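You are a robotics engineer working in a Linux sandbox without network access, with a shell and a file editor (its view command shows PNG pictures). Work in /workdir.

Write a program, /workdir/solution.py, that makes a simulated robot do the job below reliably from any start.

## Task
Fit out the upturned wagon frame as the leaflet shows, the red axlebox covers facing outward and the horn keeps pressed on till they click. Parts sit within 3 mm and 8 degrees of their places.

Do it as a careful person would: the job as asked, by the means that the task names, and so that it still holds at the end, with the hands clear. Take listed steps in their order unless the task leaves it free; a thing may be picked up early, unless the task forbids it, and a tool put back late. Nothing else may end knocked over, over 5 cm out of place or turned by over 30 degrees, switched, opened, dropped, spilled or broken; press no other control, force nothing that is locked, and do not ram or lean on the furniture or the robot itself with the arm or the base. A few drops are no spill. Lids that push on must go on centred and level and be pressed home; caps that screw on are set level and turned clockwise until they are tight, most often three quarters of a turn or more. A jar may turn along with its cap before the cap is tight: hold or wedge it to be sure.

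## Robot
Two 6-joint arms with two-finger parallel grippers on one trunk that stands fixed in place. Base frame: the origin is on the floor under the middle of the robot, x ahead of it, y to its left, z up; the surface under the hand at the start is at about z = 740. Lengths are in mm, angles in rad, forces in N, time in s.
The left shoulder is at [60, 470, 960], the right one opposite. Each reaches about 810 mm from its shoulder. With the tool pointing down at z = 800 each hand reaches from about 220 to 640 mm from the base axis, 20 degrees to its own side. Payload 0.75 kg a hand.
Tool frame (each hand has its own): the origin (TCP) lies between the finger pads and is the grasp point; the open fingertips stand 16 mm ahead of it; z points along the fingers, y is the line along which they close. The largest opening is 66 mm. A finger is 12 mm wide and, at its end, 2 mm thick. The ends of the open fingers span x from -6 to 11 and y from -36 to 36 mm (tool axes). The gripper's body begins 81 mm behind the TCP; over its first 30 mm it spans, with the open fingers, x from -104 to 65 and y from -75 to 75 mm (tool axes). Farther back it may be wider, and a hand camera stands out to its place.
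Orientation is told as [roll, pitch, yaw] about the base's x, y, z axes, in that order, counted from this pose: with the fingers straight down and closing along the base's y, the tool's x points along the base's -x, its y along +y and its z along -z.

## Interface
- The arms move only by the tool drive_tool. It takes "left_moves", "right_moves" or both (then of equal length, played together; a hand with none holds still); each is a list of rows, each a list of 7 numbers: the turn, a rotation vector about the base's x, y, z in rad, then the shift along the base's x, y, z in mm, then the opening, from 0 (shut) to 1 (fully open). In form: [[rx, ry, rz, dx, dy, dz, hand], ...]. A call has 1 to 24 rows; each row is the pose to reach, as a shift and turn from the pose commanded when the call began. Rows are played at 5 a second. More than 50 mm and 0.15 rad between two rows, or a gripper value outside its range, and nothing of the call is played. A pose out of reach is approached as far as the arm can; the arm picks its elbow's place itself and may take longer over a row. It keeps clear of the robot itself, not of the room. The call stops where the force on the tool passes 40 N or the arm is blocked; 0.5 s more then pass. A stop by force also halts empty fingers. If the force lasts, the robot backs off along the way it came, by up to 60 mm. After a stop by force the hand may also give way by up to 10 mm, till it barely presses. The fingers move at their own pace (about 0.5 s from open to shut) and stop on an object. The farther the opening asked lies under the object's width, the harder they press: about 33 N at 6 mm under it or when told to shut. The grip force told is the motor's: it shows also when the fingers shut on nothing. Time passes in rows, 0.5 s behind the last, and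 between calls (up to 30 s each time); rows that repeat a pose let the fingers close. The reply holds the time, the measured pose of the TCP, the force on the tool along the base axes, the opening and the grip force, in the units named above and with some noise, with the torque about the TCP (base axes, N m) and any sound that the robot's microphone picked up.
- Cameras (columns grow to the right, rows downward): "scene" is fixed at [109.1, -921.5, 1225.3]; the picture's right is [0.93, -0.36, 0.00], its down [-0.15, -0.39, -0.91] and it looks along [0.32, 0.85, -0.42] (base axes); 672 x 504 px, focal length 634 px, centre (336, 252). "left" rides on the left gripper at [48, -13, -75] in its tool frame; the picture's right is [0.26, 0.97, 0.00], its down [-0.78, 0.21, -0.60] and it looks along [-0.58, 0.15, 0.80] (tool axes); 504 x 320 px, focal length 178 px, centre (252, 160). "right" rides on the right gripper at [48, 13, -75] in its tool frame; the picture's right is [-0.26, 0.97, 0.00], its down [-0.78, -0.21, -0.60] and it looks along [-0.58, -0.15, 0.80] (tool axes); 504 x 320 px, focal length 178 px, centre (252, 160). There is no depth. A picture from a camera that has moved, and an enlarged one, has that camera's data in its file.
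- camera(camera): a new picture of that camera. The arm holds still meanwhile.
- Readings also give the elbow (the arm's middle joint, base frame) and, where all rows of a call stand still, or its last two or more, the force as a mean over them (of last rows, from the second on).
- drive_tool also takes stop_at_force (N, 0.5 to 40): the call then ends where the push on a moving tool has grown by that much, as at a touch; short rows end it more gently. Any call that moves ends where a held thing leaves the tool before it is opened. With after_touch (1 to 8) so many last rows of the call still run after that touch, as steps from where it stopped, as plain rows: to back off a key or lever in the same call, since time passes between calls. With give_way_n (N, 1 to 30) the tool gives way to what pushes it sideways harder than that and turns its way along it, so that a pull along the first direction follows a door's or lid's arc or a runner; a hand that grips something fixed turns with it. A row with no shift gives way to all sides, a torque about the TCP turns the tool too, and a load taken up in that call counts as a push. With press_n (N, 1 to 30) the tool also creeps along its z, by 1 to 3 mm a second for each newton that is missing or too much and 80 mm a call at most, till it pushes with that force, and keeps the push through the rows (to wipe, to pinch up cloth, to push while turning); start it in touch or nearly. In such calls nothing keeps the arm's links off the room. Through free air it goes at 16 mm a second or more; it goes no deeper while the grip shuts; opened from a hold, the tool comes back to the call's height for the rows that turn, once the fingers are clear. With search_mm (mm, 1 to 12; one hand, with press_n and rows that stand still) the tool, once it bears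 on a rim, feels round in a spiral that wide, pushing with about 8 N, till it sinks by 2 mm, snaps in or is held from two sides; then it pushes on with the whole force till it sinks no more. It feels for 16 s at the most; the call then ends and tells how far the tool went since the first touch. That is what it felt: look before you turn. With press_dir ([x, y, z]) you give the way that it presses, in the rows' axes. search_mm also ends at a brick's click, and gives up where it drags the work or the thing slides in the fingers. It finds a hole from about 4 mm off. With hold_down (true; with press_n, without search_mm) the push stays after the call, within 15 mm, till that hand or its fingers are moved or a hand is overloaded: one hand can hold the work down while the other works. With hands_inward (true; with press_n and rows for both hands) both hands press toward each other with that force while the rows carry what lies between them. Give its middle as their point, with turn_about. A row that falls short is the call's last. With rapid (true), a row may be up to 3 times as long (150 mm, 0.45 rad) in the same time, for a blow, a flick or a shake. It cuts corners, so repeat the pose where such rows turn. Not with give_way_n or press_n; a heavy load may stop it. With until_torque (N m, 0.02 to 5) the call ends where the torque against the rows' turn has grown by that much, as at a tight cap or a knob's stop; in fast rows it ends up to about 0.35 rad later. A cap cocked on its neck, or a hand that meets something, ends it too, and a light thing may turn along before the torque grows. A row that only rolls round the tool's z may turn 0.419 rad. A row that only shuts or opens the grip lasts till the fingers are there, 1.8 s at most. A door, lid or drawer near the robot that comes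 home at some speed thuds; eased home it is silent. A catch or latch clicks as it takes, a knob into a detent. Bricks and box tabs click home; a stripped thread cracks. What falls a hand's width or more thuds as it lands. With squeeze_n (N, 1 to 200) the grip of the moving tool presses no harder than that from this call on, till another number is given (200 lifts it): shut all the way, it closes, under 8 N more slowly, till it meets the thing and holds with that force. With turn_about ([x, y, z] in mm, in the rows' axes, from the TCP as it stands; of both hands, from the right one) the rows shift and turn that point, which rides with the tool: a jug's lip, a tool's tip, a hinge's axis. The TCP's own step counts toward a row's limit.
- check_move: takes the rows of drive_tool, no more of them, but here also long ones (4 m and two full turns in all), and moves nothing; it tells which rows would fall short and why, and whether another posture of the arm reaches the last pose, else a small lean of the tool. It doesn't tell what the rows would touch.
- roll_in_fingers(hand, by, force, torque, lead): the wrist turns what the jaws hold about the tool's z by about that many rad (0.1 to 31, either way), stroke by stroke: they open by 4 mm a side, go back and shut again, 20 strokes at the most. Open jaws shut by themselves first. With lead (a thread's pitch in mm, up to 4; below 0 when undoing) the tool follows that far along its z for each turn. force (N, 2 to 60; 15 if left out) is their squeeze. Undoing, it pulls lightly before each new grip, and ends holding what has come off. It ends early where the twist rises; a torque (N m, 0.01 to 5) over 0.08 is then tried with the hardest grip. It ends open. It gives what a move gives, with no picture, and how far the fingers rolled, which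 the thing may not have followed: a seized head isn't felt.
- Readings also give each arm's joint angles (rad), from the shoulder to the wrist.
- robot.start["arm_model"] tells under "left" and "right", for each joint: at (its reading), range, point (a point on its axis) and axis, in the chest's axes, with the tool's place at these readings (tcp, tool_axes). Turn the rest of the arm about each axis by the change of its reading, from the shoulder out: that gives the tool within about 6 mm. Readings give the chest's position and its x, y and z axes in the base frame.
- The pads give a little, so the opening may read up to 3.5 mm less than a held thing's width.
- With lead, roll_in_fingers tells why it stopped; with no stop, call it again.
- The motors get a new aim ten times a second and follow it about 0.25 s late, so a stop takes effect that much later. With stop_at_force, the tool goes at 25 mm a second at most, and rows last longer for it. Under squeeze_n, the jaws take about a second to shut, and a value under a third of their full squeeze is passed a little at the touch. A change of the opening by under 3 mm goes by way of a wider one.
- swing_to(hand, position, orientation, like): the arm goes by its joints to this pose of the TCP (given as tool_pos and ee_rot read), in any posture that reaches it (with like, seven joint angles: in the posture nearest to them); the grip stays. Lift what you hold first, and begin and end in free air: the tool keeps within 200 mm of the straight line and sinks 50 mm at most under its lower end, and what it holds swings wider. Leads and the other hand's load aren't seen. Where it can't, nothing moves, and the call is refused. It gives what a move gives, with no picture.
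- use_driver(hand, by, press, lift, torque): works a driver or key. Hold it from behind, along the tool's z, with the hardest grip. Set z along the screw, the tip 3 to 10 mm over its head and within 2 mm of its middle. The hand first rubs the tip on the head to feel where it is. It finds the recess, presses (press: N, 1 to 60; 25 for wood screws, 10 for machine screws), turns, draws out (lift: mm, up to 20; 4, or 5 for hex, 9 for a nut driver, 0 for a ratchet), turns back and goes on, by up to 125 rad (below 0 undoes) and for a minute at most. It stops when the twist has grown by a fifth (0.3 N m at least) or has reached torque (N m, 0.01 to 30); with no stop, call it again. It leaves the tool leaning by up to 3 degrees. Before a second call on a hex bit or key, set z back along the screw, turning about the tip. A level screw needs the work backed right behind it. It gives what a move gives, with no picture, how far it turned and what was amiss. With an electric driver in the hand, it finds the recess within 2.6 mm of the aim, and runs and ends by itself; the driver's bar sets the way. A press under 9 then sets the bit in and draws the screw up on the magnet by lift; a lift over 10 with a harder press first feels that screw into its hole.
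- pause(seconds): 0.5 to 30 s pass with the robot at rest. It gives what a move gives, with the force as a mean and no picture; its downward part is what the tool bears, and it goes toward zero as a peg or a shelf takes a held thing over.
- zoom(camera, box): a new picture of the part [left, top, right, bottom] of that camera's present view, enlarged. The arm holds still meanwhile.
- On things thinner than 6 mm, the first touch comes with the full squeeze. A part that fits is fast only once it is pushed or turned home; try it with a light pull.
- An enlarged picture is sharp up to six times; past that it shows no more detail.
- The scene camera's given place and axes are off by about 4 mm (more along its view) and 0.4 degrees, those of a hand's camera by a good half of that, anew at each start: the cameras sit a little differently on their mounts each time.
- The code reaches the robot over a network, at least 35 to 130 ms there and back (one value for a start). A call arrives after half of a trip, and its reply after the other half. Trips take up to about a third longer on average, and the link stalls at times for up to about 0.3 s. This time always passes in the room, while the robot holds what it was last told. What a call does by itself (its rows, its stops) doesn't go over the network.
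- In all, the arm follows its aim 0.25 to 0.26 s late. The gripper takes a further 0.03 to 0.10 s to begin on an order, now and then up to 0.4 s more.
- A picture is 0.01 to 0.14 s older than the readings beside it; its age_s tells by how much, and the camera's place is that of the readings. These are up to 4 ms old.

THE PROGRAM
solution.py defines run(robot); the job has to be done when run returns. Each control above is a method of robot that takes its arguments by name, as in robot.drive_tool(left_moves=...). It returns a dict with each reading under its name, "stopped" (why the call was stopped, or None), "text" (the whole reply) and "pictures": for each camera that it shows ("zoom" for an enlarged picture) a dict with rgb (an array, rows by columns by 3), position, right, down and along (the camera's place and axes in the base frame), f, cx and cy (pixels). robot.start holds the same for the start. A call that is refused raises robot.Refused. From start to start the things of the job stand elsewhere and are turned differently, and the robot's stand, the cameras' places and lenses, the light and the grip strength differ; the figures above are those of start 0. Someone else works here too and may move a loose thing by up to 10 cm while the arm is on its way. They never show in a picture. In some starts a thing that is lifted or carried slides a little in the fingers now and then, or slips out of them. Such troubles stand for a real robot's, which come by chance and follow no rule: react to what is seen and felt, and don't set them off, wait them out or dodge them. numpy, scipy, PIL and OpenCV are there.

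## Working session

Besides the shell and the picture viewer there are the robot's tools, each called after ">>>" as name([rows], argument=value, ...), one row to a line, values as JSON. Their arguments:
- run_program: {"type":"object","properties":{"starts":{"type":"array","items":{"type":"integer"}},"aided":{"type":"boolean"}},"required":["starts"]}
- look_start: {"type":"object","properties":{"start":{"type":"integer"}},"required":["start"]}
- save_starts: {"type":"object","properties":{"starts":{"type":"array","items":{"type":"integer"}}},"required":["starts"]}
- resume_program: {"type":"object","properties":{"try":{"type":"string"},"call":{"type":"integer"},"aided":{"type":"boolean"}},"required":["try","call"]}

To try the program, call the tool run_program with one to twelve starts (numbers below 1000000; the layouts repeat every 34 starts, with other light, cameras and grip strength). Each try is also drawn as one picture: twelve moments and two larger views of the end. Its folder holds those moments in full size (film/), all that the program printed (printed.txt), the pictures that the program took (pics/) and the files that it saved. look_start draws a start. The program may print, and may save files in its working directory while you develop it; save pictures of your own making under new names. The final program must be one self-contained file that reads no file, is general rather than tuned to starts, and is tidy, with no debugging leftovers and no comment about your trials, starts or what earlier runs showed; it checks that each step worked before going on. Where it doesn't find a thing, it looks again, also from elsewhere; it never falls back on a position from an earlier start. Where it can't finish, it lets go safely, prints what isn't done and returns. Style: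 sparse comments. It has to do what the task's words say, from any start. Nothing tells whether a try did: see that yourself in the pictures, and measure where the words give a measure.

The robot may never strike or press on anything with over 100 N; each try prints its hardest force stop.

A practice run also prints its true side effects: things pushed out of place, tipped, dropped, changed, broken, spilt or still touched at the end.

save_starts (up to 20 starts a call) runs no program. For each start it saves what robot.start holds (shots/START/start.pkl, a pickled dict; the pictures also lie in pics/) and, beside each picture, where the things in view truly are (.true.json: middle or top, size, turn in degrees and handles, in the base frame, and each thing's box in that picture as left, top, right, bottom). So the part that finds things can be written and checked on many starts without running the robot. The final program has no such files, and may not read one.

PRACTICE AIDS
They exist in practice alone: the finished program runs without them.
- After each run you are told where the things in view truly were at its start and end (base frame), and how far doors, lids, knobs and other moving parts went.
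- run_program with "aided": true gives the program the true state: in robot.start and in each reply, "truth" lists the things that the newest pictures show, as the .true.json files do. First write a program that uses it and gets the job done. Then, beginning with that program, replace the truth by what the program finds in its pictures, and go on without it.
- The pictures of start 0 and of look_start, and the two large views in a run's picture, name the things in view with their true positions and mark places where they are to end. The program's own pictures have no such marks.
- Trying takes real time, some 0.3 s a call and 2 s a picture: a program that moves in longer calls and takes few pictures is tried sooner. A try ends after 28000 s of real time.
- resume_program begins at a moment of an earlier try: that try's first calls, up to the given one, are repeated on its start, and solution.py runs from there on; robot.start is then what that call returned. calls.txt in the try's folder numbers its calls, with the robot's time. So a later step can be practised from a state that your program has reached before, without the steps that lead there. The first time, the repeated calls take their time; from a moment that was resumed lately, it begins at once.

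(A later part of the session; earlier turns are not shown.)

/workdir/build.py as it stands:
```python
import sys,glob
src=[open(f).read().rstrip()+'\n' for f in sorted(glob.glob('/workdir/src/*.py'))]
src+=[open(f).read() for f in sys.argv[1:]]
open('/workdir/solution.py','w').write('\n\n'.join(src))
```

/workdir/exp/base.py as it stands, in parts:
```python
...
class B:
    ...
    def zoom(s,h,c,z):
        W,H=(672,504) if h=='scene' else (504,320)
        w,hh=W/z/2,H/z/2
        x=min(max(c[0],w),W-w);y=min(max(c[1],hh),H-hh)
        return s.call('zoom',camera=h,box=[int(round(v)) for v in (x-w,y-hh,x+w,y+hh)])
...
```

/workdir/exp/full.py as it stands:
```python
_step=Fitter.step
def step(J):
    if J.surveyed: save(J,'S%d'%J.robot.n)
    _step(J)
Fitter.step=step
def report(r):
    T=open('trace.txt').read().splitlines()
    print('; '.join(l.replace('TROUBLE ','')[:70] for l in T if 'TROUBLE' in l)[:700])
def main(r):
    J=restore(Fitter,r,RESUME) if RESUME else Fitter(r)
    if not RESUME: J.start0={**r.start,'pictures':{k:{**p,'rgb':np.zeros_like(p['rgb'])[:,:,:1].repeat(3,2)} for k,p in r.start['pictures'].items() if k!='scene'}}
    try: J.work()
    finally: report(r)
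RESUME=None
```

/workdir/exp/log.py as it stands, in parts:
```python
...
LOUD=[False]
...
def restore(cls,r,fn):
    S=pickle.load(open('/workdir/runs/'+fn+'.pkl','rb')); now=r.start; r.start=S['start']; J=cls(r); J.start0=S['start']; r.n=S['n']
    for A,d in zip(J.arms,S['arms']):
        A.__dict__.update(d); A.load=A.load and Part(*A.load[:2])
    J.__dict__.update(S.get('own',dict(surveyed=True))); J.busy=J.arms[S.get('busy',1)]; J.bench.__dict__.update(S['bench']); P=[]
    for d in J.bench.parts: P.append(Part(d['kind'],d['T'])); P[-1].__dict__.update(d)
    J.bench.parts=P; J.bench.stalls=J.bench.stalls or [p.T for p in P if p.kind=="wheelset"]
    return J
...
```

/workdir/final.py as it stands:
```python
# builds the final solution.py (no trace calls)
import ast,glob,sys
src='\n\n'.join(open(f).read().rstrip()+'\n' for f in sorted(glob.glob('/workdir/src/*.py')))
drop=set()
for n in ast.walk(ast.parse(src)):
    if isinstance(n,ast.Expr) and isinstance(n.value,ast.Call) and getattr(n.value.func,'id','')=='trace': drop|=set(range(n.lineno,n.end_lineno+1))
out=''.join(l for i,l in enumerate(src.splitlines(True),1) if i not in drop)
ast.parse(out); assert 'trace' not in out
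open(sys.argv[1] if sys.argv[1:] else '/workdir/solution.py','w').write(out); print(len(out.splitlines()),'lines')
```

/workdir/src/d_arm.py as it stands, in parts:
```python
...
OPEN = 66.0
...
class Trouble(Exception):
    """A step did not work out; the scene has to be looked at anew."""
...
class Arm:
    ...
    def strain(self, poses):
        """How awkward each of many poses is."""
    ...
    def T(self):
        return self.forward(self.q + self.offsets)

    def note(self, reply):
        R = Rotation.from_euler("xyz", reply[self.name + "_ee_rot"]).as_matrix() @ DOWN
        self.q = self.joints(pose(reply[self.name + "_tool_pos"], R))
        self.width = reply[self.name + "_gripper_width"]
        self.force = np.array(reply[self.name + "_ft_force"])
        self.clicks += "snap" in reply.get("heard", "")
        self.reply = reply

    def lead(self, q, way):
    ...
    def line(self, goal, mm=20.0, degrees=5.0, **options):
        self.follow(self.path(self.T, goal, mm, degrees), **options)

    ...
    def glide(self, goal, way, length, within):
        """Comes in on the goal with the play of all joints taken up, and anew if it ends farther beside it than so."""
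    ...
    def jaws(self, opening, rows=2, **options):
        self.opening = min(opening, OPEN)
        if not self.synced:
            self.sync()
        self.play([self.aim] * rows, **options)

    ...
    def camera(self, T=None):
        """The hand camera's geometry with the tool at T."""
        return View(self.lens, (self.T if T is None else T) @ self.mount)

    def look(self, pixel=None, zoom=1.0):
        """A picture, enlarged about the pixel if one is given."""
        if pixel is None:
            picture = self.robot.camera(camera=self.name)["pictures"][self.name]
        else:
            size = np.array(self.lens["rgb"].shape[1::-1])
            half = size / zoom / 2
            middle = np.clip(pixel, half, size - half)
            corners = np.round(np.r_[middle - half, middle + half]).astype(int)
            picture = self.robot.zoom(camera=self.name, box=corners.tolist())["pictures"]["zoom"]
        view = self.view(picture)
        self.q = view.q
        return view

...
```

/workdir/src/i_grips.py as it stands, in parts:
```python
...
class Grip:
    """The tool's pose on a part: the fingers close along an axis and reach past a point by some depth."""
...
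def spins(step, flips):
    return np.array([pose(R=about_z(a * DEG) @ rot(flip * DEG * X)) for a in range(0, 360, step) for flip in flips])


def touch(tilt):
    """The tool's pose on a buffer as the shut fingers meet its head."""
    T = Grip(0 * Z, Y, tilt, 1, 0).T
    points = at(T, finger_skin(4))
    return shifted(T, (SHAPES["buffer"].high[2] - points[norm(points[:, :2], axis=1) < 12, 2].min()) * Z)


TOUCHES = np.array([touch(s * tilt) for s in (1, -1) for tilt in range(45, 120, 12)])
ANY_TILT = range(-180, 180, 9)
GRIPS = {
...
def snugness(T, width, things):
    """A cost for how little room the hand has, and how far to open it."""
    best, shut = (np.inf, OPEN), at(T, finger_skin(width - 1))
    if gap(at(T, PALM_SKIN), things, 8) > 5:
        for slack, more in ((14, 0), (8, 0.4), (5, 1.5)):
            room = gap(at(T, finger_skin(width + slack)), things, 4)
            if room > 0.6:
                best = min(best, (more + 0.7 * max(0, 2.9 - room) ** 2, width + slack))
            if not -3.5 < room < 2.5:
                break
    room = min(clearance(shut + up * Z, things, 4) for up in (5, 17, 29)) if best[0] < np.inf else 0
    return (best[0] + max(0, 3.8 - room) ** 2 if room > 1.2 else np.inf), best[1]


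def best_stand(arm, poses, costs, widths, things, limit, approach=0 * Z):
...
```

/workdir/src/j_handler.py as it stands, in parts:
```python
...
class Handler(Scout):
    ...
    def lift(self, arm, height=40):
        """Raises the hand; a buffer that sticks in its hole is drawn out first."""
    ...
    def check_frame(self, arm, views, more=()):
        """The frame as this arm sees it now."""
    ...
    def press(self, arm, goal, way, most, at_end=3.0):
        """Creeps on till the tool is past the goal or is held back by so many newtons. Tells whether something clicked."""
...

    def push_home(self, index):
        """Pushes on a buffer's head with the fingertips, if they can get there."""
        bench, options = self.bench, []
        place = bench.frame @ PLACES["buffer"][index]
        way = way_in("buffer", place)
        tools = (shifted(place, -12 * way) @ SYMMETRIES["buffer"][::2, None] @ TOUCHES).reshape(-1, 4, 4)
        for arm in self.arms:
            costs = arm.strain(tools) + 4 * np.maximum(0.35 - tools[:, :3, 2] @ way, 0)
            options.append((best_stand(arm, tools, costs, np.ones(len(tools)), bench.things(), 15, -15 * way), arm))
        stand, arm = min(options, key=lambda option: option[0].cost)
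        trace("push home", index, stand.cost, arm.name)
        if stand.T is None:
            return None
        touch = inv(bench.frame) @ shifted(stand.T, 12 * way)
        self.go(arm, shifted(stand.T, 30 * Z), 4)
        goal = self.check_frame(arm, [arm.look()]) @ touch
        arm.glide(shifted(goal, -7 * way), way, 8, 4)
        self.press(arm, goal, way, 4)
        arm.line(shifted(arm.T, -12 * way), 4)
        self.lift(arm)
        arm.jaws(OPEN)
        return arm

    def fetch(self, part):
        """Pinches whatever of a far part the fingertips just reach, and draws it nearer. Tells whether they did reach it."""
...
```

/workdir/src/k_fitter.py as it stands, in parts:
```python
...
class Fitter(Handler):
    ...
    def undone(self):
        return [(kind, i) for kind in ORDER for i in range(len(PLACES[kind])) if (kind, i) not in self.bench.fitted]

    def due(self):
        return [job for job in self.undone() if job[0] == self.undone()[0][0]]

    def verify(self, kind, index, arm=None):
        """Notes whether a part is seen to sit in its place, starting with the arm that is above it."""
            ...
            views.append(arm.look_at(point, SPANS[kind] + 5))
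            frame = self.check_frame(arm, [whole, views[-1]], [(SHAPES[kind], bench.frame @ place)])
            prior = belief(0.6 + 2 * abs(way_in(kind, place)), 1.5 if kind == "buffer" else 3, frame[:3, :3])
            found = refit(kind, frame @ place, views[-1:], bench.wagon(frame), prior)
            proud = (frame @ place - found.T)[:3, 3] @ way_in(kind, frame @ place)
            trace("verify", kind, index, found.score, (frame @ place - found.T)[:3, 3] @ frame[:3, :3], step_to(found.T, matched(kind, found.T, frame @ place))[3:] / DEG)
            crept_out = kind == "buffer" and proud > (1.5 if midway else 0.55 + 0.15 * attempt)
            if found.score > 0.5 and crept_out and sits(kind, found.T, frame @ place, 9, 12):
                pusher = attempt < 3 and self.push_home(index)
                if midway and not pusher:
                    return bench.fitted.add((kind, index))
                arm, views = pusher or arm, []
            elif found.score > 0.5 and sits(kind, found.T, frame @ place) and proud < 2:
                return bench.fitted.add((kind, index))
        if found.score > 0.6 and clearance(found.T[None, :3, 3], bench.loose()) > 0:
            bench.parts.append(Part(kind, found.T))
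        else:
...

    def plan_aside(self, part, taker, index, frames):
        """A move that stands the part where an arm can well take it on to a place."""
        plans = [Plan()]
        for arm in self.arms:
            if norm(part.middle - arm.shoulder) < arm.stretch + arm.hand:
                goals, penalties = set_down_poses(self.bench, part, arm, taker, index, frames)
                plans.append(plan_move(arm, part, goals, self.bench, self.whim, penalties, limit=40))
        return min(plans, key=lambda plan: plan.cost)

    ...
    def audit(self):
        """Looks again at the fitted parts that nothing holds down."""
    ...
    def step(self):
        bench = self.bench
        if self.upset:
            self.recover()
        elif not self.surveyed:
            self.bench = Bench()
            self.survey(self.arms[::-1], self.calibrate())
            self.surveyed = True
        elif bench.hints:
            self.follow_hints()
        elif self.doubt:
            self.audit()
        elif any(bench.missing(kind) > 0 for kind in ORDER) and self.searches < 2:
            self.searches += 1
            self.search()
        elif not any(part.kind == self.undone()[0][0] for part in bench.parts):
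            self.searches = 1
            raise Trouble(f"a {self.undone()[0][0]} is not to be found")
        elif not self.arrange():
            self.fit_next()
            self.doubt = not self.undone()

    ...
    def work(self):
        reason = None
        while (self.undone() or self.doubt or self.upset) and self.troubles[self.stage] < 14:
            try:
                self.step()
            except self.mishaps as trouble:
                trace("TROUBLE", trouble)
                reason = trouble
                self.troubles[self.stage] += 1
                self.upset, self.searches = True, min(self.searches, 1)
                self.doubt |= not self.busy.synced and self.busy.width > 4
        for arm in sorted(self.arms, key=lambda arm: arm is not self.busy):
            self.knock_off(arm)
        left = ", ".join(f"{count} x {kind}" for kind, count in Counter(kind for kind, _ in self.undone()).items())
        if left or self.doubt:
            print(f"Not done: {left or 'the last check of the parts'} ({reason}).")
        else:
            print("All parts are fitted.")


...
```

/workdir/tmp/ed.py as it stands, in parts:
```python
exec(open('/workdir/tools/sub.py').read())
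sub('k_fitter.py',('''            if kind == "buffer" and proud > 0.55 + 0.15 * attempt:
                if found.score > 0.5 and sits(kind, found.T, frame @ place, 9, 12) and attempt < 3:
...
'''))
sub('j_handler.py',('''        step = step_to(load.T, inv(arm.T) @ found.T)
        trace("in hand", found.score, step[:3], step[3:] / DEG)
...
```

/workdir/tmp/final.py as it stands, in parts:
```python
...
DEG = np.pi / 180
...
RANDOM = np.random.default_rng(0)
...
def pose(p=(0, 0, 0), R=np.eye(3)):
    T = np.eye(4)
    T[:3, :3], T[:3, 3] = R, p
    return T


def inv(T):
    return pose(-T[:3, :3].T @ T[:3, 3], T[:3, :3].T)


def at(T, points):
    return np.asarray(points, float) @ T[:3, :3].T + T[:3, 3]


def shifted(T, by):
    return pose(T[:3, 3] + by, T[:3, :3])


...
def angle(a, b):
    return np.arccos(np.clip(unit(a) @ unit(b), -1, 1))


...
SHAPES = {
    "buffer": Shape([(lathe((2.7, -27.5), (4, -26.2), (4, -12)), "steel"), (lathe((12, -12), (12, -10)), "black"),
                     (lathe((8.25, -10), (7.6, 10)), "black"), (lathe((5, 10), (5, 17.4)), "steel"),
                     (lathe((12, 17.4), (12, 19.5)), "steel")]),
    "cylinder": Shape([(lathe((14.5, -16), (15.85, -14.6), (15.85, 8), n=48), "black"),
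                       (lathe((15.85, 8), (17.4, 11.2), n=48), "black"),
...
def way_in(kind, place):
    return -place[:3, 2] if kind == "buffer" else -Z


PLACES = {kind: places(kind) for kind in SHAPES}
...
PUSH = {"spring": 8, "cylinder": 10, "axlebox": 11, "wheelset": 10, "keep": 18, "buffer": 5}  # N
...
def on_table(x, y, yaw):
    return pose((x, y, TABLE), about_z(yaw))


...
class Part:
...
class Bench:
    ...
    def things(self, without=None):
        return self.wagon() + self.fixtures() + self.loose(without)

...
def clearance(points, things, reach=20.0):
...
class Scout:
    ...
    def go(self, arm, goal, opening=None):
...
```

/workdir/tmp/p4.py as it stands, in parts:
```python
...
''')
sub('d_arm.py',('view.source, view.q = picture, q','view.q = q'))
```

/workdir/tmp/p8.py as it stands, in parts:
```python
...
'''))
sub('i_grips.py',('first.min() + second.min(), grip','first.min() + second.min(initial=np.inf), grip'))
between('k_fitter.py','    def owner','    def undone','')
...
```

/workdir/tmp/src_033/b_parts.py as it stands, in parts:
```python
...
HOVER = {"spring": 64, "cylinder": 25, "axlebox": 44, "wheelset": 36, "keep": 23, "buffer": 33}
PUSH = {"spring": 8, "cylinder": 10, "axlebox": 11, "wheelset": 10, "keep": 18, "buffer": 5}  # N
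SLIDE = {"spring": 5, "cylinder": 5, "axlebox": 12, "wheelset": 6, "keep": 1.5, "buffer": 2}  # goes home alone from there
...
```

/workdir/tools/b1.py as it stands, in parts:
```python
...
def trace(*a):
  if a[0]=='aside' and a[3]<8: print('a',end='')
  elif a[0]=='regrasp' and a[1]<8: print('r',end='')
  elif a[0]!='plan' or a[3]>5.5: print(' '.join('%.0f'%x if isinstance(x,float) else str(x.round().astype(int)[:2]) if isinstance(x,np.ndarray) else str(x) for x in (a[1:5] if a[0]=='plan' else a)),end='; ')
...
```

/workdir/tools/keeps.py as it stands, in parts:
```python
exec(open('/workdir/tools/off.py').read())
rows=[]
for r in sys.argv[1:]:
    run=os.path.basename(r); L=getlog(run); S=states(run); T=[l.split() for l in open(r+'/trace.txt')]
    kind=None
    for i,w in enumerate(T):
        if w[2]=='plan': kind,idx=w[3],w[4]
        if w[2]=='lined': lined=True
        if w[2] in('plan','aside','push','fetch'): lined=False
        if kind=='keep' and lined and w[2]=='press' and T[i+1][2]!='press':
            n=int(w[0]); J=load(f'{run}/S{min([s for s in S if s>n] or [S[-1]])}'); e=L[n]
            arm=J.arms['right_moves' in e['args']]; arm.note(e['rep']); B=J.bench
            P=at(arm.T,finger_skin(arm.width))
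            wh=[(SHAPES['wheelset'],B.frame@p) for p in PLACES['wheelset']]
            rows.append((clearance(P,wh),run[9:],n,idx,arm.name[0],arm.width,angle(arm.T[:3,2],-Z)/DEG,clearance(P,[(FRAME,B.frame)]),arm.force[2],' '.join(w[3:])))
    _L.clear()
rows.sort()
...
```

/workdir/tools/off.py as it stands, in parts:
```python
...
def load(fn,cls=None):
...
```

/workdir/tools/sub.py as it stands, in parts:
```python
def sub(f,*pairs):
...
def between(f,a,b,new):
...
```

```bash
cd /workdir && cp -r src tmp/src_043 && cat src/i_room.py | sed -n 1,75p; cat tools/b1.py; cat tools/sub.py
```

```text
# ---------------------------------------------------------------- choosing places on the table

def rim(x, y, step=16):
    return mirrored(lattice(np.arange(x, 0, -step), y, 0), lattice(x, np.arange(y, 0, -step), 0))


FOOTPRINT = np.vstack([rim(END, 78), mirrored(lattice(142, 0, 0))])
BUFFER_ROOM = lattice(0, (-14, 14), (3, 21, 39, 57))  # in a buffer's axes; the last two rows for bringing it in
HEADSTOCK, TRAIL = 119.0, 270.0
TOW_GRIPS = {end: np.array([Grip(np.array([end * HEADSTOCK, y, 26]), s * X, tilt, 10, 12).T
                            for tilt in range(-45, 46, 9) for y in (18, -18) for s in (1, -1)]) for end in (1, -1)}


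def spread(poses, points):
    """The points under each of many poses."""
    return points @ poses[:, :3, :3].transpose(0, 2, 1) + poses[:, None, :3, 3]


def towed(frames, ends, shifts):
    """Where the frames get to when one headstock is drawn along a line and the other end trails."""
    axes = frames[:, :3, 0] * ends[:, None]
    askew = wrap(heading(axes.T) - heading(shifts.T))
    out = turns(np.outer(2 * np.arctan(np.tan(askew / 2) * np.exp(-norm(shifts, axis=1) / TRAIL)) - askew, Z)) @ frames
    out[:, :3, 3] = frames[:, :3, 3] + shifts + HEADSTOCK * (axes - out[:, :3, 0] * ends[:, None])
    return out


def tow_path(frame, end, shift):
    shares = np.linspace(0, 1, 2 + int(norm(shift) / 7))
    return towed(np.array([frame] * len(shares)), np.full(len(shares), end), np.outer(shares, shift))


def beside(frames, points):
    """How far each point lies from the room that the wagon takes up in each pose."""
    local = abs(spread(np.linalg.inv(frames), points)[..., :2])
    return np.minimum(*(norm(np.maximum(local - half, 0), axis=2) for half in ((END, 78), (165, 58))))


def in_the_way(bench, path):
    rooms = {part: beside(path, at(part.T, part.shape.bounds)).min(1) for part in bench.parts
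             if not (part.kind == "wheelset" or part.stays or bench.carries(part))}
    return [part for part, room in rooms.items() if room[1:].min() < min(24, room[0] + 0.1) or room[-1] < 32]


@cache
def leans(kind, index):
    """For each way that the tool can lean as it fills a place: a cost, and its position and axis on the frame."""
    if index:
        mirror = np.diag([*np.where(PLACES[kind][index][:2, 3] < 0, -1, 1), 1, 1])
        return [(cost, mirror @ T) for cost, T in leans(kind, 0)]
    frame, best = pose(TABLE * Z), {}
    things = [(FRAME, frame)] + [(SHAPES[other], frame @ T) for other in ORDER[:ORDER.index(kind)] for T in PLACES[other]]
    for grip in sorted(GRIPS[kind], key=lambda grip: grip.cost):
        for T in PLACES[kind][0] @ SYMMETRIES[kind] @ grip.T:
            lean = tuple(np.round(6 * T[:2, 2]))
            least = best.get(lean, (5,))[0]
            if T[2, 2] < -0.65 and grip.cost < least - 0.3:
                cost = grip.cost + snugness(frame @ T, grip.width, things)[0]
                if cost < least:
                    best[lean] = cost, T
    return list(best.values())


def effort(frames, arm, kind, index):
    """How awkward it is to fill a place, for each of many poses of the frame."""
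    way, stops = way_in(kind, PLACES[kind][index]), (0, HOVER[kind] + 10) if kind == "buffer" else (0,)
    return np.min([cost + np.max([arm.strain(frames @ shifted(T, -back * way)) for back in stops], 0)
                   for cost, T in leans(kind, index)], 0)


def efforts(frames, bench, arms, kind, index):
    """The same for each arm, with the cost of passing the parts on to it."""
    middles = np.array([part.middle for part in bench.parts if part.kind == kind] or [bench.frame[:3, 3]])
    giver, relay = min(arms, key=lambda arm: norm(middles - arm.shoulder)), np.inf if kind == "wheelset" else 11
    costs = np.array([effort(frames, arm, kind, index) + (0 if arm is giver else min(remoteness(arm, middles).max(), relay))
exec(open('/workdir/tools/off.py').read())
ims=[]; Part.stays=False; NOISE=float(os.environ.get('NOISE',1)); RANDOM=np.random.default_rng(int(os.environ.get('SEED',0)))
class Sim(Fitter):
    def tow(s,end,path):
        print('g%.0f'%s.tow_stand(end,path)[0].cost,end='; '); p=at(path[-1],end*119*X)
        s.bench.frame=pose(p+RANDOM.normal(size=3)*[3,3,0]*NOISE)@pose(R=about_z(RANDOM.normal()*3*DEG*NOISE))@pose(-p)@path[-1]; s.Fs.append(s.bench.frame)
    def pick(s,plan): s.bench.parts.remove(plan.part); s.kind=plan.part.kind; plan.arm.jaws=lambda *a:0
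    def set_down(s,arm,st): s.bench.add(s.kind,st.place); s.M.append(st.place[:3,3])
    def insert(s,*a): pass
    def fetch(s,p): print('FETCH',end='; '); p.T=shifted(p.T,-60*unit((p.middle-s.nearest(p.middle).shoulder)*[1,1,0])); return True
    def audit(s): s.doubt=False
    def verify(s,kind,i,arm=None): s.bench.fitted.add((kind,i))
def trace(*a):
  if a[0]=='aside' and a[3]<8: print('a',end='')
  elif a[0]=='regrasp' and a[1]<8: print('r',end='')
  elif a[0]!='plan' or a[3]>5.5: print(' '.join('%.0f'%x if isinstance(x,float) else str(x.round().astype(int)[:2]) if isinstance(x,np.ndarray) else str(x) for x in (a[1:5] if a[0]=='plan' else a)),end='; ')
def first(r):
    for n in states(r):
        B=load(f'{r}/S{n}').bench
        if not any(B.missing(k) for k in ORDER): return f'{r}/S{n}'
for fn in sys.argv[1:]:
    fn=fn if '/' in fn else first(fn)
    J=load(fn,Sim); J.attempts=[]; J.Fs=[]; J.surveyed=True; J.searches=2; J.M=[]; B0=copy.copy(J.bench); B0.parts=list(B0.parts); t=time.time()
    for _ in range(80):
        try:
            if J.undone() and J.troubles[J.stage]<5: J.searches=2; J.step()
        except Trouble as e: print('TROUBLE',e,end='; '); J.troubles[J.stage]+=1
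    print('\n==',fn,'%.0fs'%(time.time()-t),'tows',J.tows,'left',len(J.undone()),flush=True)
    ims.append(plan_view(B0,J.Fs,J.M,fn))
grid(os.environ.get('OUT','a.png'),ims,3)
def sub(f,*pairs):
    f=f if '/' in f else '/workdir/src/'+f; s=open(f).read()
    for a,b in pairs:
        assert a in s,(f,a); s=s.replace(a,b)
    open(f,'w').write(s)
def between(f,a,b,new):
    f=f if '/' in f else '/workdir/src/'+f; s=open(f).read(); i=s.index(a); j=s.index(b,i+1) if b else len(s)
    open(f,'w').write(s[:i]+new+s[j:])
```

```bash
cd /workdir && export OMP_NUM_THREADS=1 && R="042_start25 042_start26 042_start31 043_start42 043_start39 043_start36 034_start19 034_start23" && python tools/b1.py $R 2>&1 | cut -c1-260 > tmp/before.txt; python - <<'E'
exec(open('/workdir/tools/sub.py').read())
sub('i_grips.py',
('''    """The tool's pose on a buffer as the shut fingers meet its head."""
''','''    """The tool's pose on a buffer as the sides of the shut fingers meet its head."""
'''),
('''TOUCHES = np.array([touch(s * tilt) for s in (1, -1) for tilt in range(45, 120, 12)])
''','''def poke(tilt):
    """The tool's pose on a keep as the foremost corner of the shut fingers meets its top."""
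    return Grip(6 * Z, Y, tilt, 0, 0).T @ pose(5 * np.sign(tilt) * X)


TOUCHES = {"buffer": np.vstack([spins(12, (0,)) @ touch(s * tilt) for s in (1, -1) for tilt in range(45, 120, 12)]),
           "keep": np.vstack([spins(15, (0,)) @ poke(tilt) for tilt in range(-45, 46, 9)])}
'''),
('''    room = min(clearance(shut + up * Z, things, 4) for up in (5, 17, 29)) if best[0] < np.inf else 0
''','''    if best[0] == np.inf:
        return best
    wheels = [thing for thing in things if thing[0] is SHAPES["wheelset"]]
    room = min(clearance(shut, wheels, 4), *(clearance(shut + up * Z, things, 4) for up in (5, 17, 29)))
'''))
sub('d_arm.py',
('''        self.clicks += "snap" in reply.get("heard", "")
        self.reply = reply
''','''        self.reply = self.listen(reply)

    def listen(self, reply):
        """Counts the keeps that click on, less those that pop off again."""
        heard = reply.get("heard") or ""
        self.clicks += heard.count("snap") - heard.count("pop")
        return reply
'''),
('''picture = self.robot.camera(camera=self.name)["pictures"][self.name]''','''picture = self.listen(self.robot.camera(camera=self.name))["pictures"][self.name]'''),
('''picture = self.robot.zoom(camera=self.name, box=corners.tolist())["pictures"]["zoom"]''','''picture = self.listen(self.robot.zoom(camera=self.name, box=corners.tolist()))["pictures"]["zoom"]'''))
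between('j_handler.py','    def push_home(','    def fetch(','''    def push_home(self, kind, index):
        """Pushes on a buffer or a keep with the fingertips, if they can get there. Gives the arm that did it."""
        bench, options = self.bench, []
        place = bench.frame @ PLACES[kind][index]
        way, short = way_in(kind, place), 12 if kind == "buffer" else 2.5
        tools = shifted(place, -short * way) @ TOUCHES[kind]
        for arm in self.arms:
            costs = arm.strain(tools) + 4 * np.maximum(0.35 - tools[:, :3, 2] @ way, 0) + RANDOM.uniform(0, self.whim, len(tools))
            options.append((best_stand(arm, tools, costs, np.ones(len(tools)), bench.things(), 15, -15 * way), arm))
        stand, arm = min(options, key=lambda option: option[0].cost)
        trace("push home", kind, index, stand.cost, arm.name, stand.T is None or angle(stand.T[:3, 2], -Z) / DEG)
        if stand.T is None:
            return None
        touch = inv(bench.frame) @ shifted(stand.T, short * way)
        self.go(arm, shifted(stand.T, 30 * Z), 4)
        goal = self.check_frame(arm, [arm.look()]) @ touch
        arm.glide(shifted(goal, -7 * way), way, *((8, 4) if kind == "buffer" else (14, 1.5)))
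        self.press(arm, goal, way, *((4, 3) if kind == "buffer" else (PUSH[kind], PUSH[kind])))
        arm.line(shifted(arm.T, -12 * way), 4)
        self.lift(arm)
        arm.jaws(OPEN)
        return arm

''')
sub('k_fitter.py',
('self.push_home(index)','self.push_home(kind, index)'),
('''    def due(self):
''','''    def unclicked(self):
        return sum(kind == "keep" for kind, _ in self.bench.fitted) > sum(arm.clicks for arm in self.arms)

    def due(self):
'''),
('''    def plan_aside(self''','''    def click_keeps(self):
        """Presses on the keeps, the latest first, till all have clicked; else the latest has to go on anew."""
        bench = self.bench
        keeps = [i for kind, i in dict(self.attempts[::-1]) if kind == "keep" and (kind, i) in bench.fitted]
        for index in keeps:
            self.push_home("keep", index)
            if not self.unclicked():
                return
        if self.troubles[self.stage] % 3 == 2:
            bench.fitted.remove(("keep", keeps[0]))
            bench.parts.append(Part("keep", bench.frame @ PLACES["keep"][keeps[0]]))
        raise Trouble("a keep doesn't click")

    def plan_aside(self'''),
('''        elif self.doubt:
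            self.audit()
''','''        elif self.unclicked():
            self.click_keeps()
        elif self.doubt:
            self.audit()
'''),
('''while (self.undone() or self.doubt or self.upset) and''','''while (self.undone() or self.unclicked() or self.doubt or self.upset) and'''),
('''        left = ", ".join(f"{count} x {kind}" for kind, count in Counter(kind for kind, _ in self.undone()).items())
        if left or self.doubt:
            print(f"Not done: {left or 'the last check of the parts'} ({reason}).")
        else:
            print("All parts are fitted.")
''','''        left = [f"{count} x {kind}" for kind, count in Counter(kind for kind, _ in self.undone()).items()]
        left += ["pressing a keep till it clicks"] * self.unclicked() + ["the last check of the parts"] * bool(self.doubt)
        print(f"Not done: {', '.join(left)} ({reason})." if left else "All parts are fitted, and all keeps have clicked.")
'''))
E
python tools/b1.py $R 2>&1 | cut -c1-260 > tmp/after.txt; cat tmp/before.txt; echo; cat tmp/after.txt
```

```text
tow 3 -1 [554  84] -116; g1; atow 1 1 [487  65] -132; g2; aatow 2 -1 [417  53] -115; g0; tow 1 1 [410   7] -112; g0; axlebox 1 16 right; ratow 2 1 [530  15] -70; g1; tow 1 -1 [454   7] -44; g0; 
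== 042_start25/S189 48s tows 6 left 0
tow 3 -1 [405  25] -10; g0; tow 2 -1 [388 -42] 22; g0; tow 1 1 [432  42] 41; g2; atow 2 -1 [459  -9] 61; g0; tow 1 1 [376 -42] 87; g0; rkeep 2 11 right; r
== 042_start26/S189 47s tows 5 left 0
atow 1 1 [455  58] -129; g1; tow 1 -1 [454  48] -130; g0; aaatow 2 1 [451 -25] -115; g0; tow 1 -1 [375 -41] -91; g0; keep 1 8 right; r
== 042_start31/S191 45s tows 4 left 0
aaaside keep [ 499 -202] 14; tow 3 1 [470 -47] -116; g0; tow 2 -1 [507 -42] -127; g3; tow 1 1 [455  27] -158; g0; atow 2 1 [439 -42] -143; g0; tow 2 -1 [354 -20] -113; g6; tow 1 1 [409 -43] -91; g0; axlebox 1 inf None; rtow 1 -1 [379 -34] -80; g0; keep 2 6 rig
== 043_start42/S188 65s tows 7 left 0
aaaaatow 8 -1 [475 -41] 17; g1; tow 1 -1 [ 469 -103] 32; g0; atow 9 -1 [562 -54] 32; g0; tow 9 -1 [463  -1] 3; g0; tow 6 -1 [ 455 -102] 36; g0; tow 4 -1 [541 -86] 61; g0; tow 3 -1 [606 -90] 84; g0; tow 2 -1 [547 -19] 66; g0; tow 1 1 [459 -66] 96; g2; tow 1 -1 
== 043_start39/S189 68s tows 10 left 0
aatow 2 1 [552 170] 85; g0; tow 1 -1 [456 112] 58; g2; aatow 1 1 [341  59] 90; g0; spring 1 7 right; tow 2 -1 [472  57] 132; g2; tow 1 1 [417  20] 156; g0; keep 0 6 right; r
== 043_start36/S189 52s tows 5 left 0
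aatow 2 -1 [598 185] -95; g0; tow 1 1 [497 127] -123; g2; aatow 1 -1 [390  54] -99; g0; cylinder 0 inf None; regrasp 19 [617 -85] [ 544 -458]; atow 2 -1 [491  23] -144; g4; tow 2 1 [510  56] -150; g1; tow 1 1 [472  20] -154; g0; axlebox 0 inf None; rtow 3 -1 [
== 034_start19/S190 96s tows 13 left 0
aaaaaatow 1 -1 [422 105] 61; g3; tow 1 1 [343  62] 86; g0; cylinder 0 inf None; rtow 4 -1 [474  87] 130; g5; tow 2 1 [405 -11] 173; g0; tow 2 -1 [392  -8] 173; g2; tow 1 1 [402 -29] -178; g0; 
== 034_start23/S189 54s tows 6 left 0

tow 3 -1 [554  84] -116; g1; atow 1 1 [487  65] -132; g2; aatow 2 -1 [417  53] -115; g0; tow 1 1 [410   7] -112; g0; axlebox 1 16 right; ratow 2 1 [530  15] -70; g1; tow 1 -1 [454   7] -44; g0; keep 2 7 right; push home keep 2 0 left 9; Traceback (most recent 
  File "/workdir/tools/b1.py", line 26, in <module>
    if J.undone() and J.troubles[J.stage]<5: J.searches=2; J.step()
                                                           ~~~~~~^^
  File "/workdir/src/k_fitter.py", line 235, in step
    self.click_keeps()
    ~~~~~~~~~~~~~~~~^^
  File "/workdir/src/k_fitter.py", line 70, in click_keeps
    self.push_home("keep", index)
    ~~~~~~~~~~~~~~^^^^^^^^^^^^^^^
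  File "/workdir/src/j_handler.py", line 206, in push_home
    self.go(arm, shifted(stand.T, 30 * Z), 4)
    ~~~~~~~^^^^^^^^^^^^^^^^^^^^^^^^^^^^^^^^^^
  File "/workdir/src/h_worker.py", line 47, in go
    self.park(other)
    ~~~~~~~~~^^^^^^^
  File "/workdir/src/h_worker.py", line 42, in park
    arm.follow(self.route(arm, home))
    ~~~~~~~~~~^^^^^^^^^^^^^^^^^^^^^^^
  File "/workdir/src/d_arm.py", line 176, in follow
    self.play([q + self.lead(q, np.clip((q - p) / 0.001, -1, 1)) for p, q in zip([self.q] + path, path)], **options)
    ~~~~~~~~~^^^^^^^^^^^^^^^^^^^^^^^^^^^^^^^^^^^^^^^^^^^^^^^^^^^^^^^^^^^^^^^^^^^^^^^^^^^^^^^^^^^^^^^^^^^^^^^^^^^^^^^
  File "/workdir/src/d_arm.py", line 146, in play
    self.note(self.robot.drive_tool(**{self.name + "_moves": rows}, **options))
              ^^^^^^^^^^^^^^^^^^^^^
AttributeError: 'R0' object has no attribute 'drive_tool'
```

```bash
cd /workdir && export OMP_NUM_THREADS=1 && sed -i 's/    def audit(s): s.doubt=False/    def audit(s): s.doubt=False\n    def unclicked(s): return False/' tools/b1.py && (python tools/b1.py 042_start25 042_start26 042_start31 043_start42 2>&1 | sed 's/tow [0-9] -*1 \[[^]]*\] -*[0-9]*; g[0-9]*; /T/g' > tmp/after.txt &  OUT=b.png python tools/b1.py 043_start39 043_start36 034_start19 034_start23 2>&1 | sed 's/tow [0-9] -*1 \[[^]]*\] -*[0-9]*; g[0-9]*; /T/g' > tmp/after2.txt; wait); cat tmp/after.txt tmp/after2.txt | cut -c1-400
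```

```text
TaTaaTTaxlebox 1 16 right; raTTkeep 2 7 right; 
== 042_start25/S189 52s tows 6 left 0
TTTaTTrkeep 2 13 right; r
== 042_start26/S189 56s tows 5 left 0
aTTaaaTTkeep 1 8 right; r
== 042_start31/S191 50s tows 4 left 0
aaaside keep [ 499 -202] 14; TTTaTTTaxlebox 1 inf None; rTkeep 2 9 right; r
== 043_start42/S188 67s tows 7 left 0
aaTaaaaTTTTTTTTaxlebox 2 9 right; r
== 043_start39/S189 71s tows 9 left 0
aTTaaaTTTTTaxlebox 0 10 right; TTTTkeep 0 6 right; r
== 043_start36/S189 74s tows 11 left 0
aaTTaside cylinder [617 -85] 19; aTTTTTTTTspring 2 8 right; axlebox 0 inf None; rTTaxlebox 3 inf None; regrasp 10 [ 732 -272] [ 558 -409]; axlebox 3 6 right; rTkeep 3 7 right; rTTTkeep 2 inf None; regrasp 20 [ 701 -199] [ 531 -275]; keep 2 9 right; 
== 034_start19/S190 121s tows 16 left 0
aaaaaTTcylinder 0 inf None; raTTTaxlebox 3 11 right; regrasp 12 [ 297 -158] [356 132]; TTTTkeep 3 9 right; 
== 034_start23/S189 59s tows 9 left 0
```

```bash
cd /workdir && cat > exp/k31.py <<'E'
def main(r):
    J=restore(Fitter,r,'042_start31/S1399'); J.arms[1].clicks-=1; LOUD[0]=True
    J.click_keeps(); print('unclicked',J.unclicked())
    J.verify('keep',1)
    for i in (1,2,0): J.push_home('keep',i); print('clicks',[a.clicks for a in J.arms])
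E
cat > exp/k42.py <<'E'
def main(r):
    J=restore(Fitter,r,'043_start42/S1671'); LOUD[0]=True
    J.click_keeps(); print('unclicked',J.unclicked()); LOUD[0]=False
    J.work()
E
python build.py exp/log.py exp/k31.py
```

```text
(no output)
```

>>> resume_program(try="042_start31", call=1399)

```text
start 31: the program ran to its end; ended at 1796 s after 90 calls; force stops 0; side effects: none; picture: runs/044_start31/film.png
truly, at the start (base frame, mm): wagon frame middle [533.0, 3.0, 774.0], turned 86.0 degrees; axle spring middle [420.0, -373.0, 759.0], turned -32.0 degrees; axlebox middle [403.0, -415.0, 760.0], turned -128.0 degrees; buffer middle [365.0, 423.0, 762.0], turned -4.0 degrees; axle spring middle [349.0, -473.0, 749.0], turned 95.0 degrees; axlebox middle [362.0, -200.0, 750.0], turned -177.0 degrees; buffer middle [358.0, 328.0, 762.0], turned -4.0 degrees; axle spring middle [683.0, -305.0, 749.0], turned 14.0 degrees; axlebox middle [530.0, -222.0, 760.0], turned -167.0 degrees; buffer middle [424.0, 433.0, 762.0], turned 176.0 degrees; axlebox middle [404.0, -204.0, 756.0], turned -83.0 degrees; buffer middle [417.0, 338.0, 762.0], turned 176.0 degrees; wheelset middle [550.0, 416.0, 781.0], turned -94.0 degrees; wheelset middle [542.0, 317.0, 781.0], turned -94.0 degrees; brake cylinder middle [586.0, -282.0, 771.0], turned 83.0 degrees; horn keep middle [512.0, -342.0, 756.0], turned 13.0 degrees
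truly, at the end (base frame, mm): wagon frame middle [389.0, -37.0, 774.0], turned 90.0 degrees; axlebox middle [457.0, 28.0, 790.0], turned 90.0 degrees; buffer middle [433.0, 98.0, 759.0], turned 160.0 degrees; axlebox middle [322.0, 28.0, 790.0], turned -90.0 degrees; buffer middle [345.0, 98.0, 759.0], turned 21.0 degrees; axle spring middle [324.0, -102.0, 771.0], turned 101.0 degrees; axlebox middle [322.0, -102.0, 790.0], turned -90.0 degrees; buffer middle [346.0, -172.0, 759.0], turned 21.0 degrees; axlebox middle [457.0, -102.0, 790.0], turned 90.0 degrees; buffer middle [434.0, -172.0, 759.0], turned 7.0 degrees; wheelset middle [389.0, 27.0, 792.0], turned 90.0 degrees; wheelset middle [391.0, -101.0, 792.0], turned -90.0 degrees; brake cylinder middle [389.0, -37.0, 767.0], turned 150.0 degrees; horn keep middle [323.0, 28.0, 807.0], turned -90.0 degrees; horn keep middle [455.0, -102.0, 807.0], turned -90.0 degrees; horn keep middle [455.0, 28.0, 807.0], turned 90.0 degrees
1399 1689s push home keep 1 0.00 right 0.00
1402 1694s frame 0.90 [0.5 0.4 -0.0] [-0.1 0.0 0.0]
1407 1698s glided [-1.0 0.3 0.5] [2.2 -1.5 1.8] 461.99
1408 1699s press [0.3 0.6 4.6] 0.18 3.60 
1409 1700s press [0.1 0.6 2.3] 1.34 3.30 
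1410 1701s press [-0.6 1.3 -0.6] 1.48 7.90 snap
unclicked False
1416 1706s frame 0.89 [0.1 -0.3 -0.2] [-0.1 -0.1 0.0]
1416 1706s verify keep 1 0.77 [-0.1 0.0 -0.1] [-0.4 0.2 0.8]
1416 1706s push home keep 1 0.00 right 0.00
1419 1709s frame 0.90 [-0.0 0.3 -0.0] [-0.1 0.0 -0.0]
1424 1714s glided [-1.7 0.3 -1.5] [1.2 -2.0 2.1] 461.89
1429 1720s glided [-0.3 0.5 -0.2] [1.5 -2.3 1.4] 461.89
1430 1720s press [0.4 0.3 4.2] 0.67 4.10 
1431 1721s press [0.8 0.3 0.6] 0.00 3.80 
1432 1722s press [0.9 0.1 -0.5] 3.15 10.40 
1433 1723s press [0.9 0.2 -0.6] 7.98 15.30 
1434 1724s press [0.8 0.3 -0.6] 10.99 21.80 
1435 1725s press [0.8 0.4 -0.7] 13.82 23.90 
1436 1726s press [0.7 0.4 -0.7] 16.82 27.00 
1437 1727s press [0.7 0.5 -0.7] 19.81 29.00 
clicks [0, 4]
1441 1732s push home keep 2 0.47 left 27.00
1445 1743s frame 0.88 [0.4 -0.7 -0.3] [0.1 -0.0 0.1]
1450 1748s glided [0.3 -0.1 -0.1] [0.9 0.9 2.7] 520.37
1451 1748s press [0.5 0.2 4.2] 0.49 4.00 
1452 1749s press [0.8 -0.5 2.1] 1.99 4.60 
1453 1750s press [1.4 -0.5 1.0] 5.16 5.50 
1454 1751s press [1.7 -0.2 0.7] 7.68 8.40 
1455 1752s press [1.8 -0.1 0.7] 10.68 9.20 
1456 1753s press [2.3 0.3 0.5] 13.36 10.30 
1457 1754s press [2.5 0.5 0.5] 16.37 12.40 
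1458 1755s press [2.8 1.1 0.4] 19.22 13.00 
clicks [0, 4]
1462 1760s push home keep 0 0.06 right 9.00
1467 1773s frame 0.91 [-0.5 0.5 -0.3] [-0.1 -0.0 -0.0]
1472 1778s glided [-1.6 0.4 0.2] [2.1 -2.5 1.4] 517.97
1477 1783s glided [-0.3 -0.4 -0.1] [2.1 -3.5 2.7] 517.97
1478 1784s press [1.0 -0.1 3.4] 0.00 3.40 
1479 1785s press [1.2 -0.3 0.3] 0.00 4.60 
1480 1786s press [1.1 -0.0 0.1] 4.71 8.50 
1481 1787s press [0.6 0.5 0.2] 7.86 8.90 
1482 1788s press [0.3 1.2 0.2] 10.85 9.50 
1483 1789s press [-0.3 1.9 0.3] 14.00 11.50 
1484 1790s press [-0.5 2.1 0.1] 16.66 13.50 
1485 1791s press [-0.5 2.2 -0.0] 19.51 15.60 
clicks [0, 4]
cpu 3 rss 132
```

```bash
cd /workdir && sed -i 's/"keep": 18, "buffer": 5}/"keep": 16, "buffer": 5}/' src/b_parts.py && python build.py exp/log.py exp/k42.py
```

```text
(no output)
```

>>> resume_program(try="043_start42", call=1671)

```text
start 42: the program ran to its end; ended at 2089 s after 66 calls; force stops 0; side effects: none; picture: runs/045_start42/film.png
truly, at the start (base frame, mm): wagon frame middle [551.0, -23.0, 774.0], turned -92.0 degrees; axle spring middle [340.0, 40.0, 749.0], turned -103.0 degrees; axlebox middle [305.0, -322.0, 750.0], turned -132.0 degrees; buffer middle [331.0, 316.0, 762.0], turned -1.0 degrees; axlebox middle [480.0, -367.0, 760.0], turned 35.0 degrees; buffer middle [329.0, 221.0, 762.0], turned -1.0 degrees; axle spring middle [509.0, -285.0, 759.0], turned 6.0 degrees; axlebox middle [649.0, -239.0, 750.0], turned 113.0 degrees; buffer middle [389.0, 330.0, 762.0], turned 179.0 degrees; axle spring middle [598.0, -258.0, 759.0], turned -84.0 degrees; axlebox middle [312.0, -188.0, 750.0], turned 44.0 degrees; buffer middle [387.0, 235.0, 762.0], turned 179.0 degrees; wheelset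 middle [515.0, 321.0, 781.0], turned -91.0 degrees; wheelset middle [513.0, 221.0, 781.0], turned -91.0 degrees; brake cylinder middle [406.0, -362.0, 771.0], turned 136.0 degrees; horn keep middle [364.0, -99.0, 746.0], turned 117.0 degrees
truly, at the end (base frame, mm): wagon frame middle [377.0, -32.0, 774.0], turned -87.0 degrees; axle spring middle [447.0, -94.0, 771.0], turned -95.0 degrees; axlebox middle [448.0, -94.0, 790.0], turned 93.0 degrees; buffer middle [340.0, -170.0, 759.0], turned -156.0 degrees; axlebox middle [306.0, 29.0, 790.0], turned -87.0 degrees; buffer middle [428.0, -165.0, 759.0], turned -171.0 degrees; axlebox middle [313.0, -101.0, 790.0], turned -87.0 degrees; buffer middle [413.0, 105.0, 759.0], turned 0.0 degrees; axlebox middle [440.0, 36.0, 790.0], turned 93.0 degrees; buffer middle [326.0, 100.0, 759.0], turned -3.0 degrees; wheelset middle [380.0, -97.0, 792.0], turned 93.0 degrees; wheelset middle [373.0, 32.0, 792.0], turned -87.0 degrees; brake cylinder middle [377.0, -33.0, 767.0], turned 53.0 degrees; horn keep middle [307.0, 29.0, 807.0], turned 94.0 degrees; horn keep middle [314.0, -101.0, 807.0], turned -87.0 degrees; horn keep middle [446.0, -94.0, 807.0], turned 93.0 degrees
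1671 2018s push home keep 1 0.00 right 0.00
1674 2024s frame 0.95 [0.3 0.1 -0.2] [0.0 -0.1 0.1]
1679 2029s glided [0.5 -0.5 -0.5] [0.5 -0.2 -0.2] 447.18
1680 2030s press [0.3 0.5 3.9] 0.66 5.00 
1681 2030s press [0.8 0.0 0.6] 0.18 4.60 
1682 2031s press [0.8 0.1 -0.1] 3.99 10.10 snap
unclicked False
All parts are fitted, and all keeps have clicked.
cpu 4 rss 131
```

```bash
cd /workdir && OMP_NUM_THREADS=1 python - <<'E'
exec(open('/workdir/tools/off.py').read())
import json
t=json.load(open(glob.glob('/workdir/shots/0/pics/*scene*.true.json')[0])); t=t['things'] if isinstance(t,dict) else t
for x in t:
    if x['name'] in('wagon frame',): print(x)
print([x for x in t if x['name']=='buffer'][0])
for r in sorted(glob.glob('runs/034_start*')):
    L=pickle.load(open(r+'/log.pkl','rb')); out={}
    for l in L:
        tr=l['rep'].get('truth') or []
        F=[x for x in tr if x['name']=='wagon frame']
        if not F: continue
        T=on_table(*F[0]['centre'][:2],F[0]['yaw']*DEG)
        for x in tr:
            p=at(inv(T),x['centre'])
            if x['name']=='buffer' and abs(abs(p[0])-135)<8 and abs(abs(p[1])-44)<5: out[(p[0]>0,p[1]>0)]=(abs(p).round(1).tolist(),x['tilt']); last=x
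    print(r[-7:],list(out.values()))
print(last)
E
```

```text
{'name': 'wagon frame', 'centre': [494.0, 9.0, 774.0], 'size': [285.0, 156.0, 68.0], 'yaw': -84.0, 'tilt': 0, 'foot_top_z': [740.0, 808.0], 'box': [280, 207, 428, 304]}
{'name': 'buffer', 'centre': [304.0, 349.0, 762.0], 'size': [24.0, 24.0, 48.0], 'yaw': 3.0, 'tilt': 90, 'foot_top_z': [749.0, 775.0], 'box': [196, 194, 211, 210]}
start17 [([134.9, 43.1, 19.0], 94), ([135.5, 44.0, 19.0], 94), ([135.9, 43.2, 19.0], 94), ([134.5, 45.0, 19.0], 94)]
start18 [([136.1, 44.4, 19.0], 94), ([135.5, 44.6, 19.0], 94), ([134.4, 43.7, 19.0], 94), ([134.2, 44.1, 19.0], 94)]
start19 [([135.3, 44.3, 19.0], 94), ([135.4, 43.5, 19.0], 94), ([134.0, 43.9, 19.0], 94), ([135.3, 44.3, 19.0], 94)]
start20 [([134.5, 44.0, 19.0], 94), ([135.5, 44.0, 19.0], 94), ([133.9, 44.1, 19.0], 94), ([135.9, 44.2, 19.0], 94)]
start21 [([135.1, 43.1, 19.0], 93), ([134.4, 45.3, 19.0], 94), ([134.4, 43.8, 19.0], 94), ([135.1, 43.1, 19.0], 94)]
start22 [([134.7, 43.7, 19.0], 94), ([135.4, 43.8, 19.0], 94), ([134.4, 44.0, 19.0], 94), ([135.7, 43.9, 19.0], 94)]
start23 [([135.0, 43.0, 19.0], 94), ([134.3, 45.1, 19.0], 94), ([134.3, 45.1, 19.0], 94), ([135.0, 43.0, 19.0], 94)]
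start24 [([133.9, 44.6, 19.0], 94), ([134.8, 44.9, 19.0], 94), ([135.2, 43.4, 19.0], 94), ([136.2, 43.1, 19.0], 94)]
start40 [([134.8, 45.1, 19.0], 94), ([135.4, 43.0, 19.0], 94), ([135.4, 43.0, 19.0], 94), ([134.8, 45.1, 19.0], 94)]
{'name': 'buffer', 'centre': [436.0, 94.0, 759.0], 'size': [24.0, 24.0, 48.0], 'yaw': -9.0, 'tilt': 94, 'foot_top_z': [740.0, 777.0]}
```

```bash
cd /workdir && python final.py tmp/final.py && cat > tools/unused.py <<'E'
import ast,collections,sys
src=open(sys.argv[1]).read(); t=ast.parse(src); uses=collections.Counter()
for n in ast.walk(t):
    if isinstance(n,ast.Name) and isinstance(n.ctx,ast.Load): uses[n.id]+=1
    if isinstance(n,ast.Attribute) and isinstance(n.ctx,ast.Load): uses[n.attr]+=1
for n in ast.walk(t):
    if isinstance(n,(ast.FunctionDef,ast.ClassDef)) and not uses[n.name] and not n.name.startswith('__'): print('def',n.name,n.lineno)
    if isinstance(n,ast.Attribute) and isinstance(n.ctx,ast.Store) and not uses[n.attr]: print('attr',n.attr,n.lineno)
    if isinstance(n,(ast.Import,ast.ImportFrom)):
        for a in n.names:
            if not uses[a.asname or a.name]: print('import',a.name)
    if isinstance(n,ast.FunctionDef):
        ld={m.id for m in ast.walk(n) if isinstance(m,ast.Name) and isinstance(m.ctx,ast.Load)}
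        for v in {m.id for m in ast.walk(n) if isinstance(m,ast.Name) and isinstance(m.ctx,ast.Store)}|{a.arg for a in n.args.args}:
            if v not in ld and v not in('_','self'): print('local',n.name,v)
for n in t.body:
    if isinstance(n,ast.Assign):
        for m in ast.walk(n.targets[0]):
            if isinstance(m,ast.Name) and not uses[m.id]: print('const',m.id)
print('long',[(i,len(l)) for i,l in enumerate(src.splitlines(),1) if len(l)>130])
E
python tools/unused.py tmp/final.py; python build.py exp/log.py exp/full.py
```

```text
2429 lines
local spot_frame cost
attr force 726
long [(782, 131), (1871, 136), (1890, 137), (1926, 131), (2116, 132), (2295, 135)]
```

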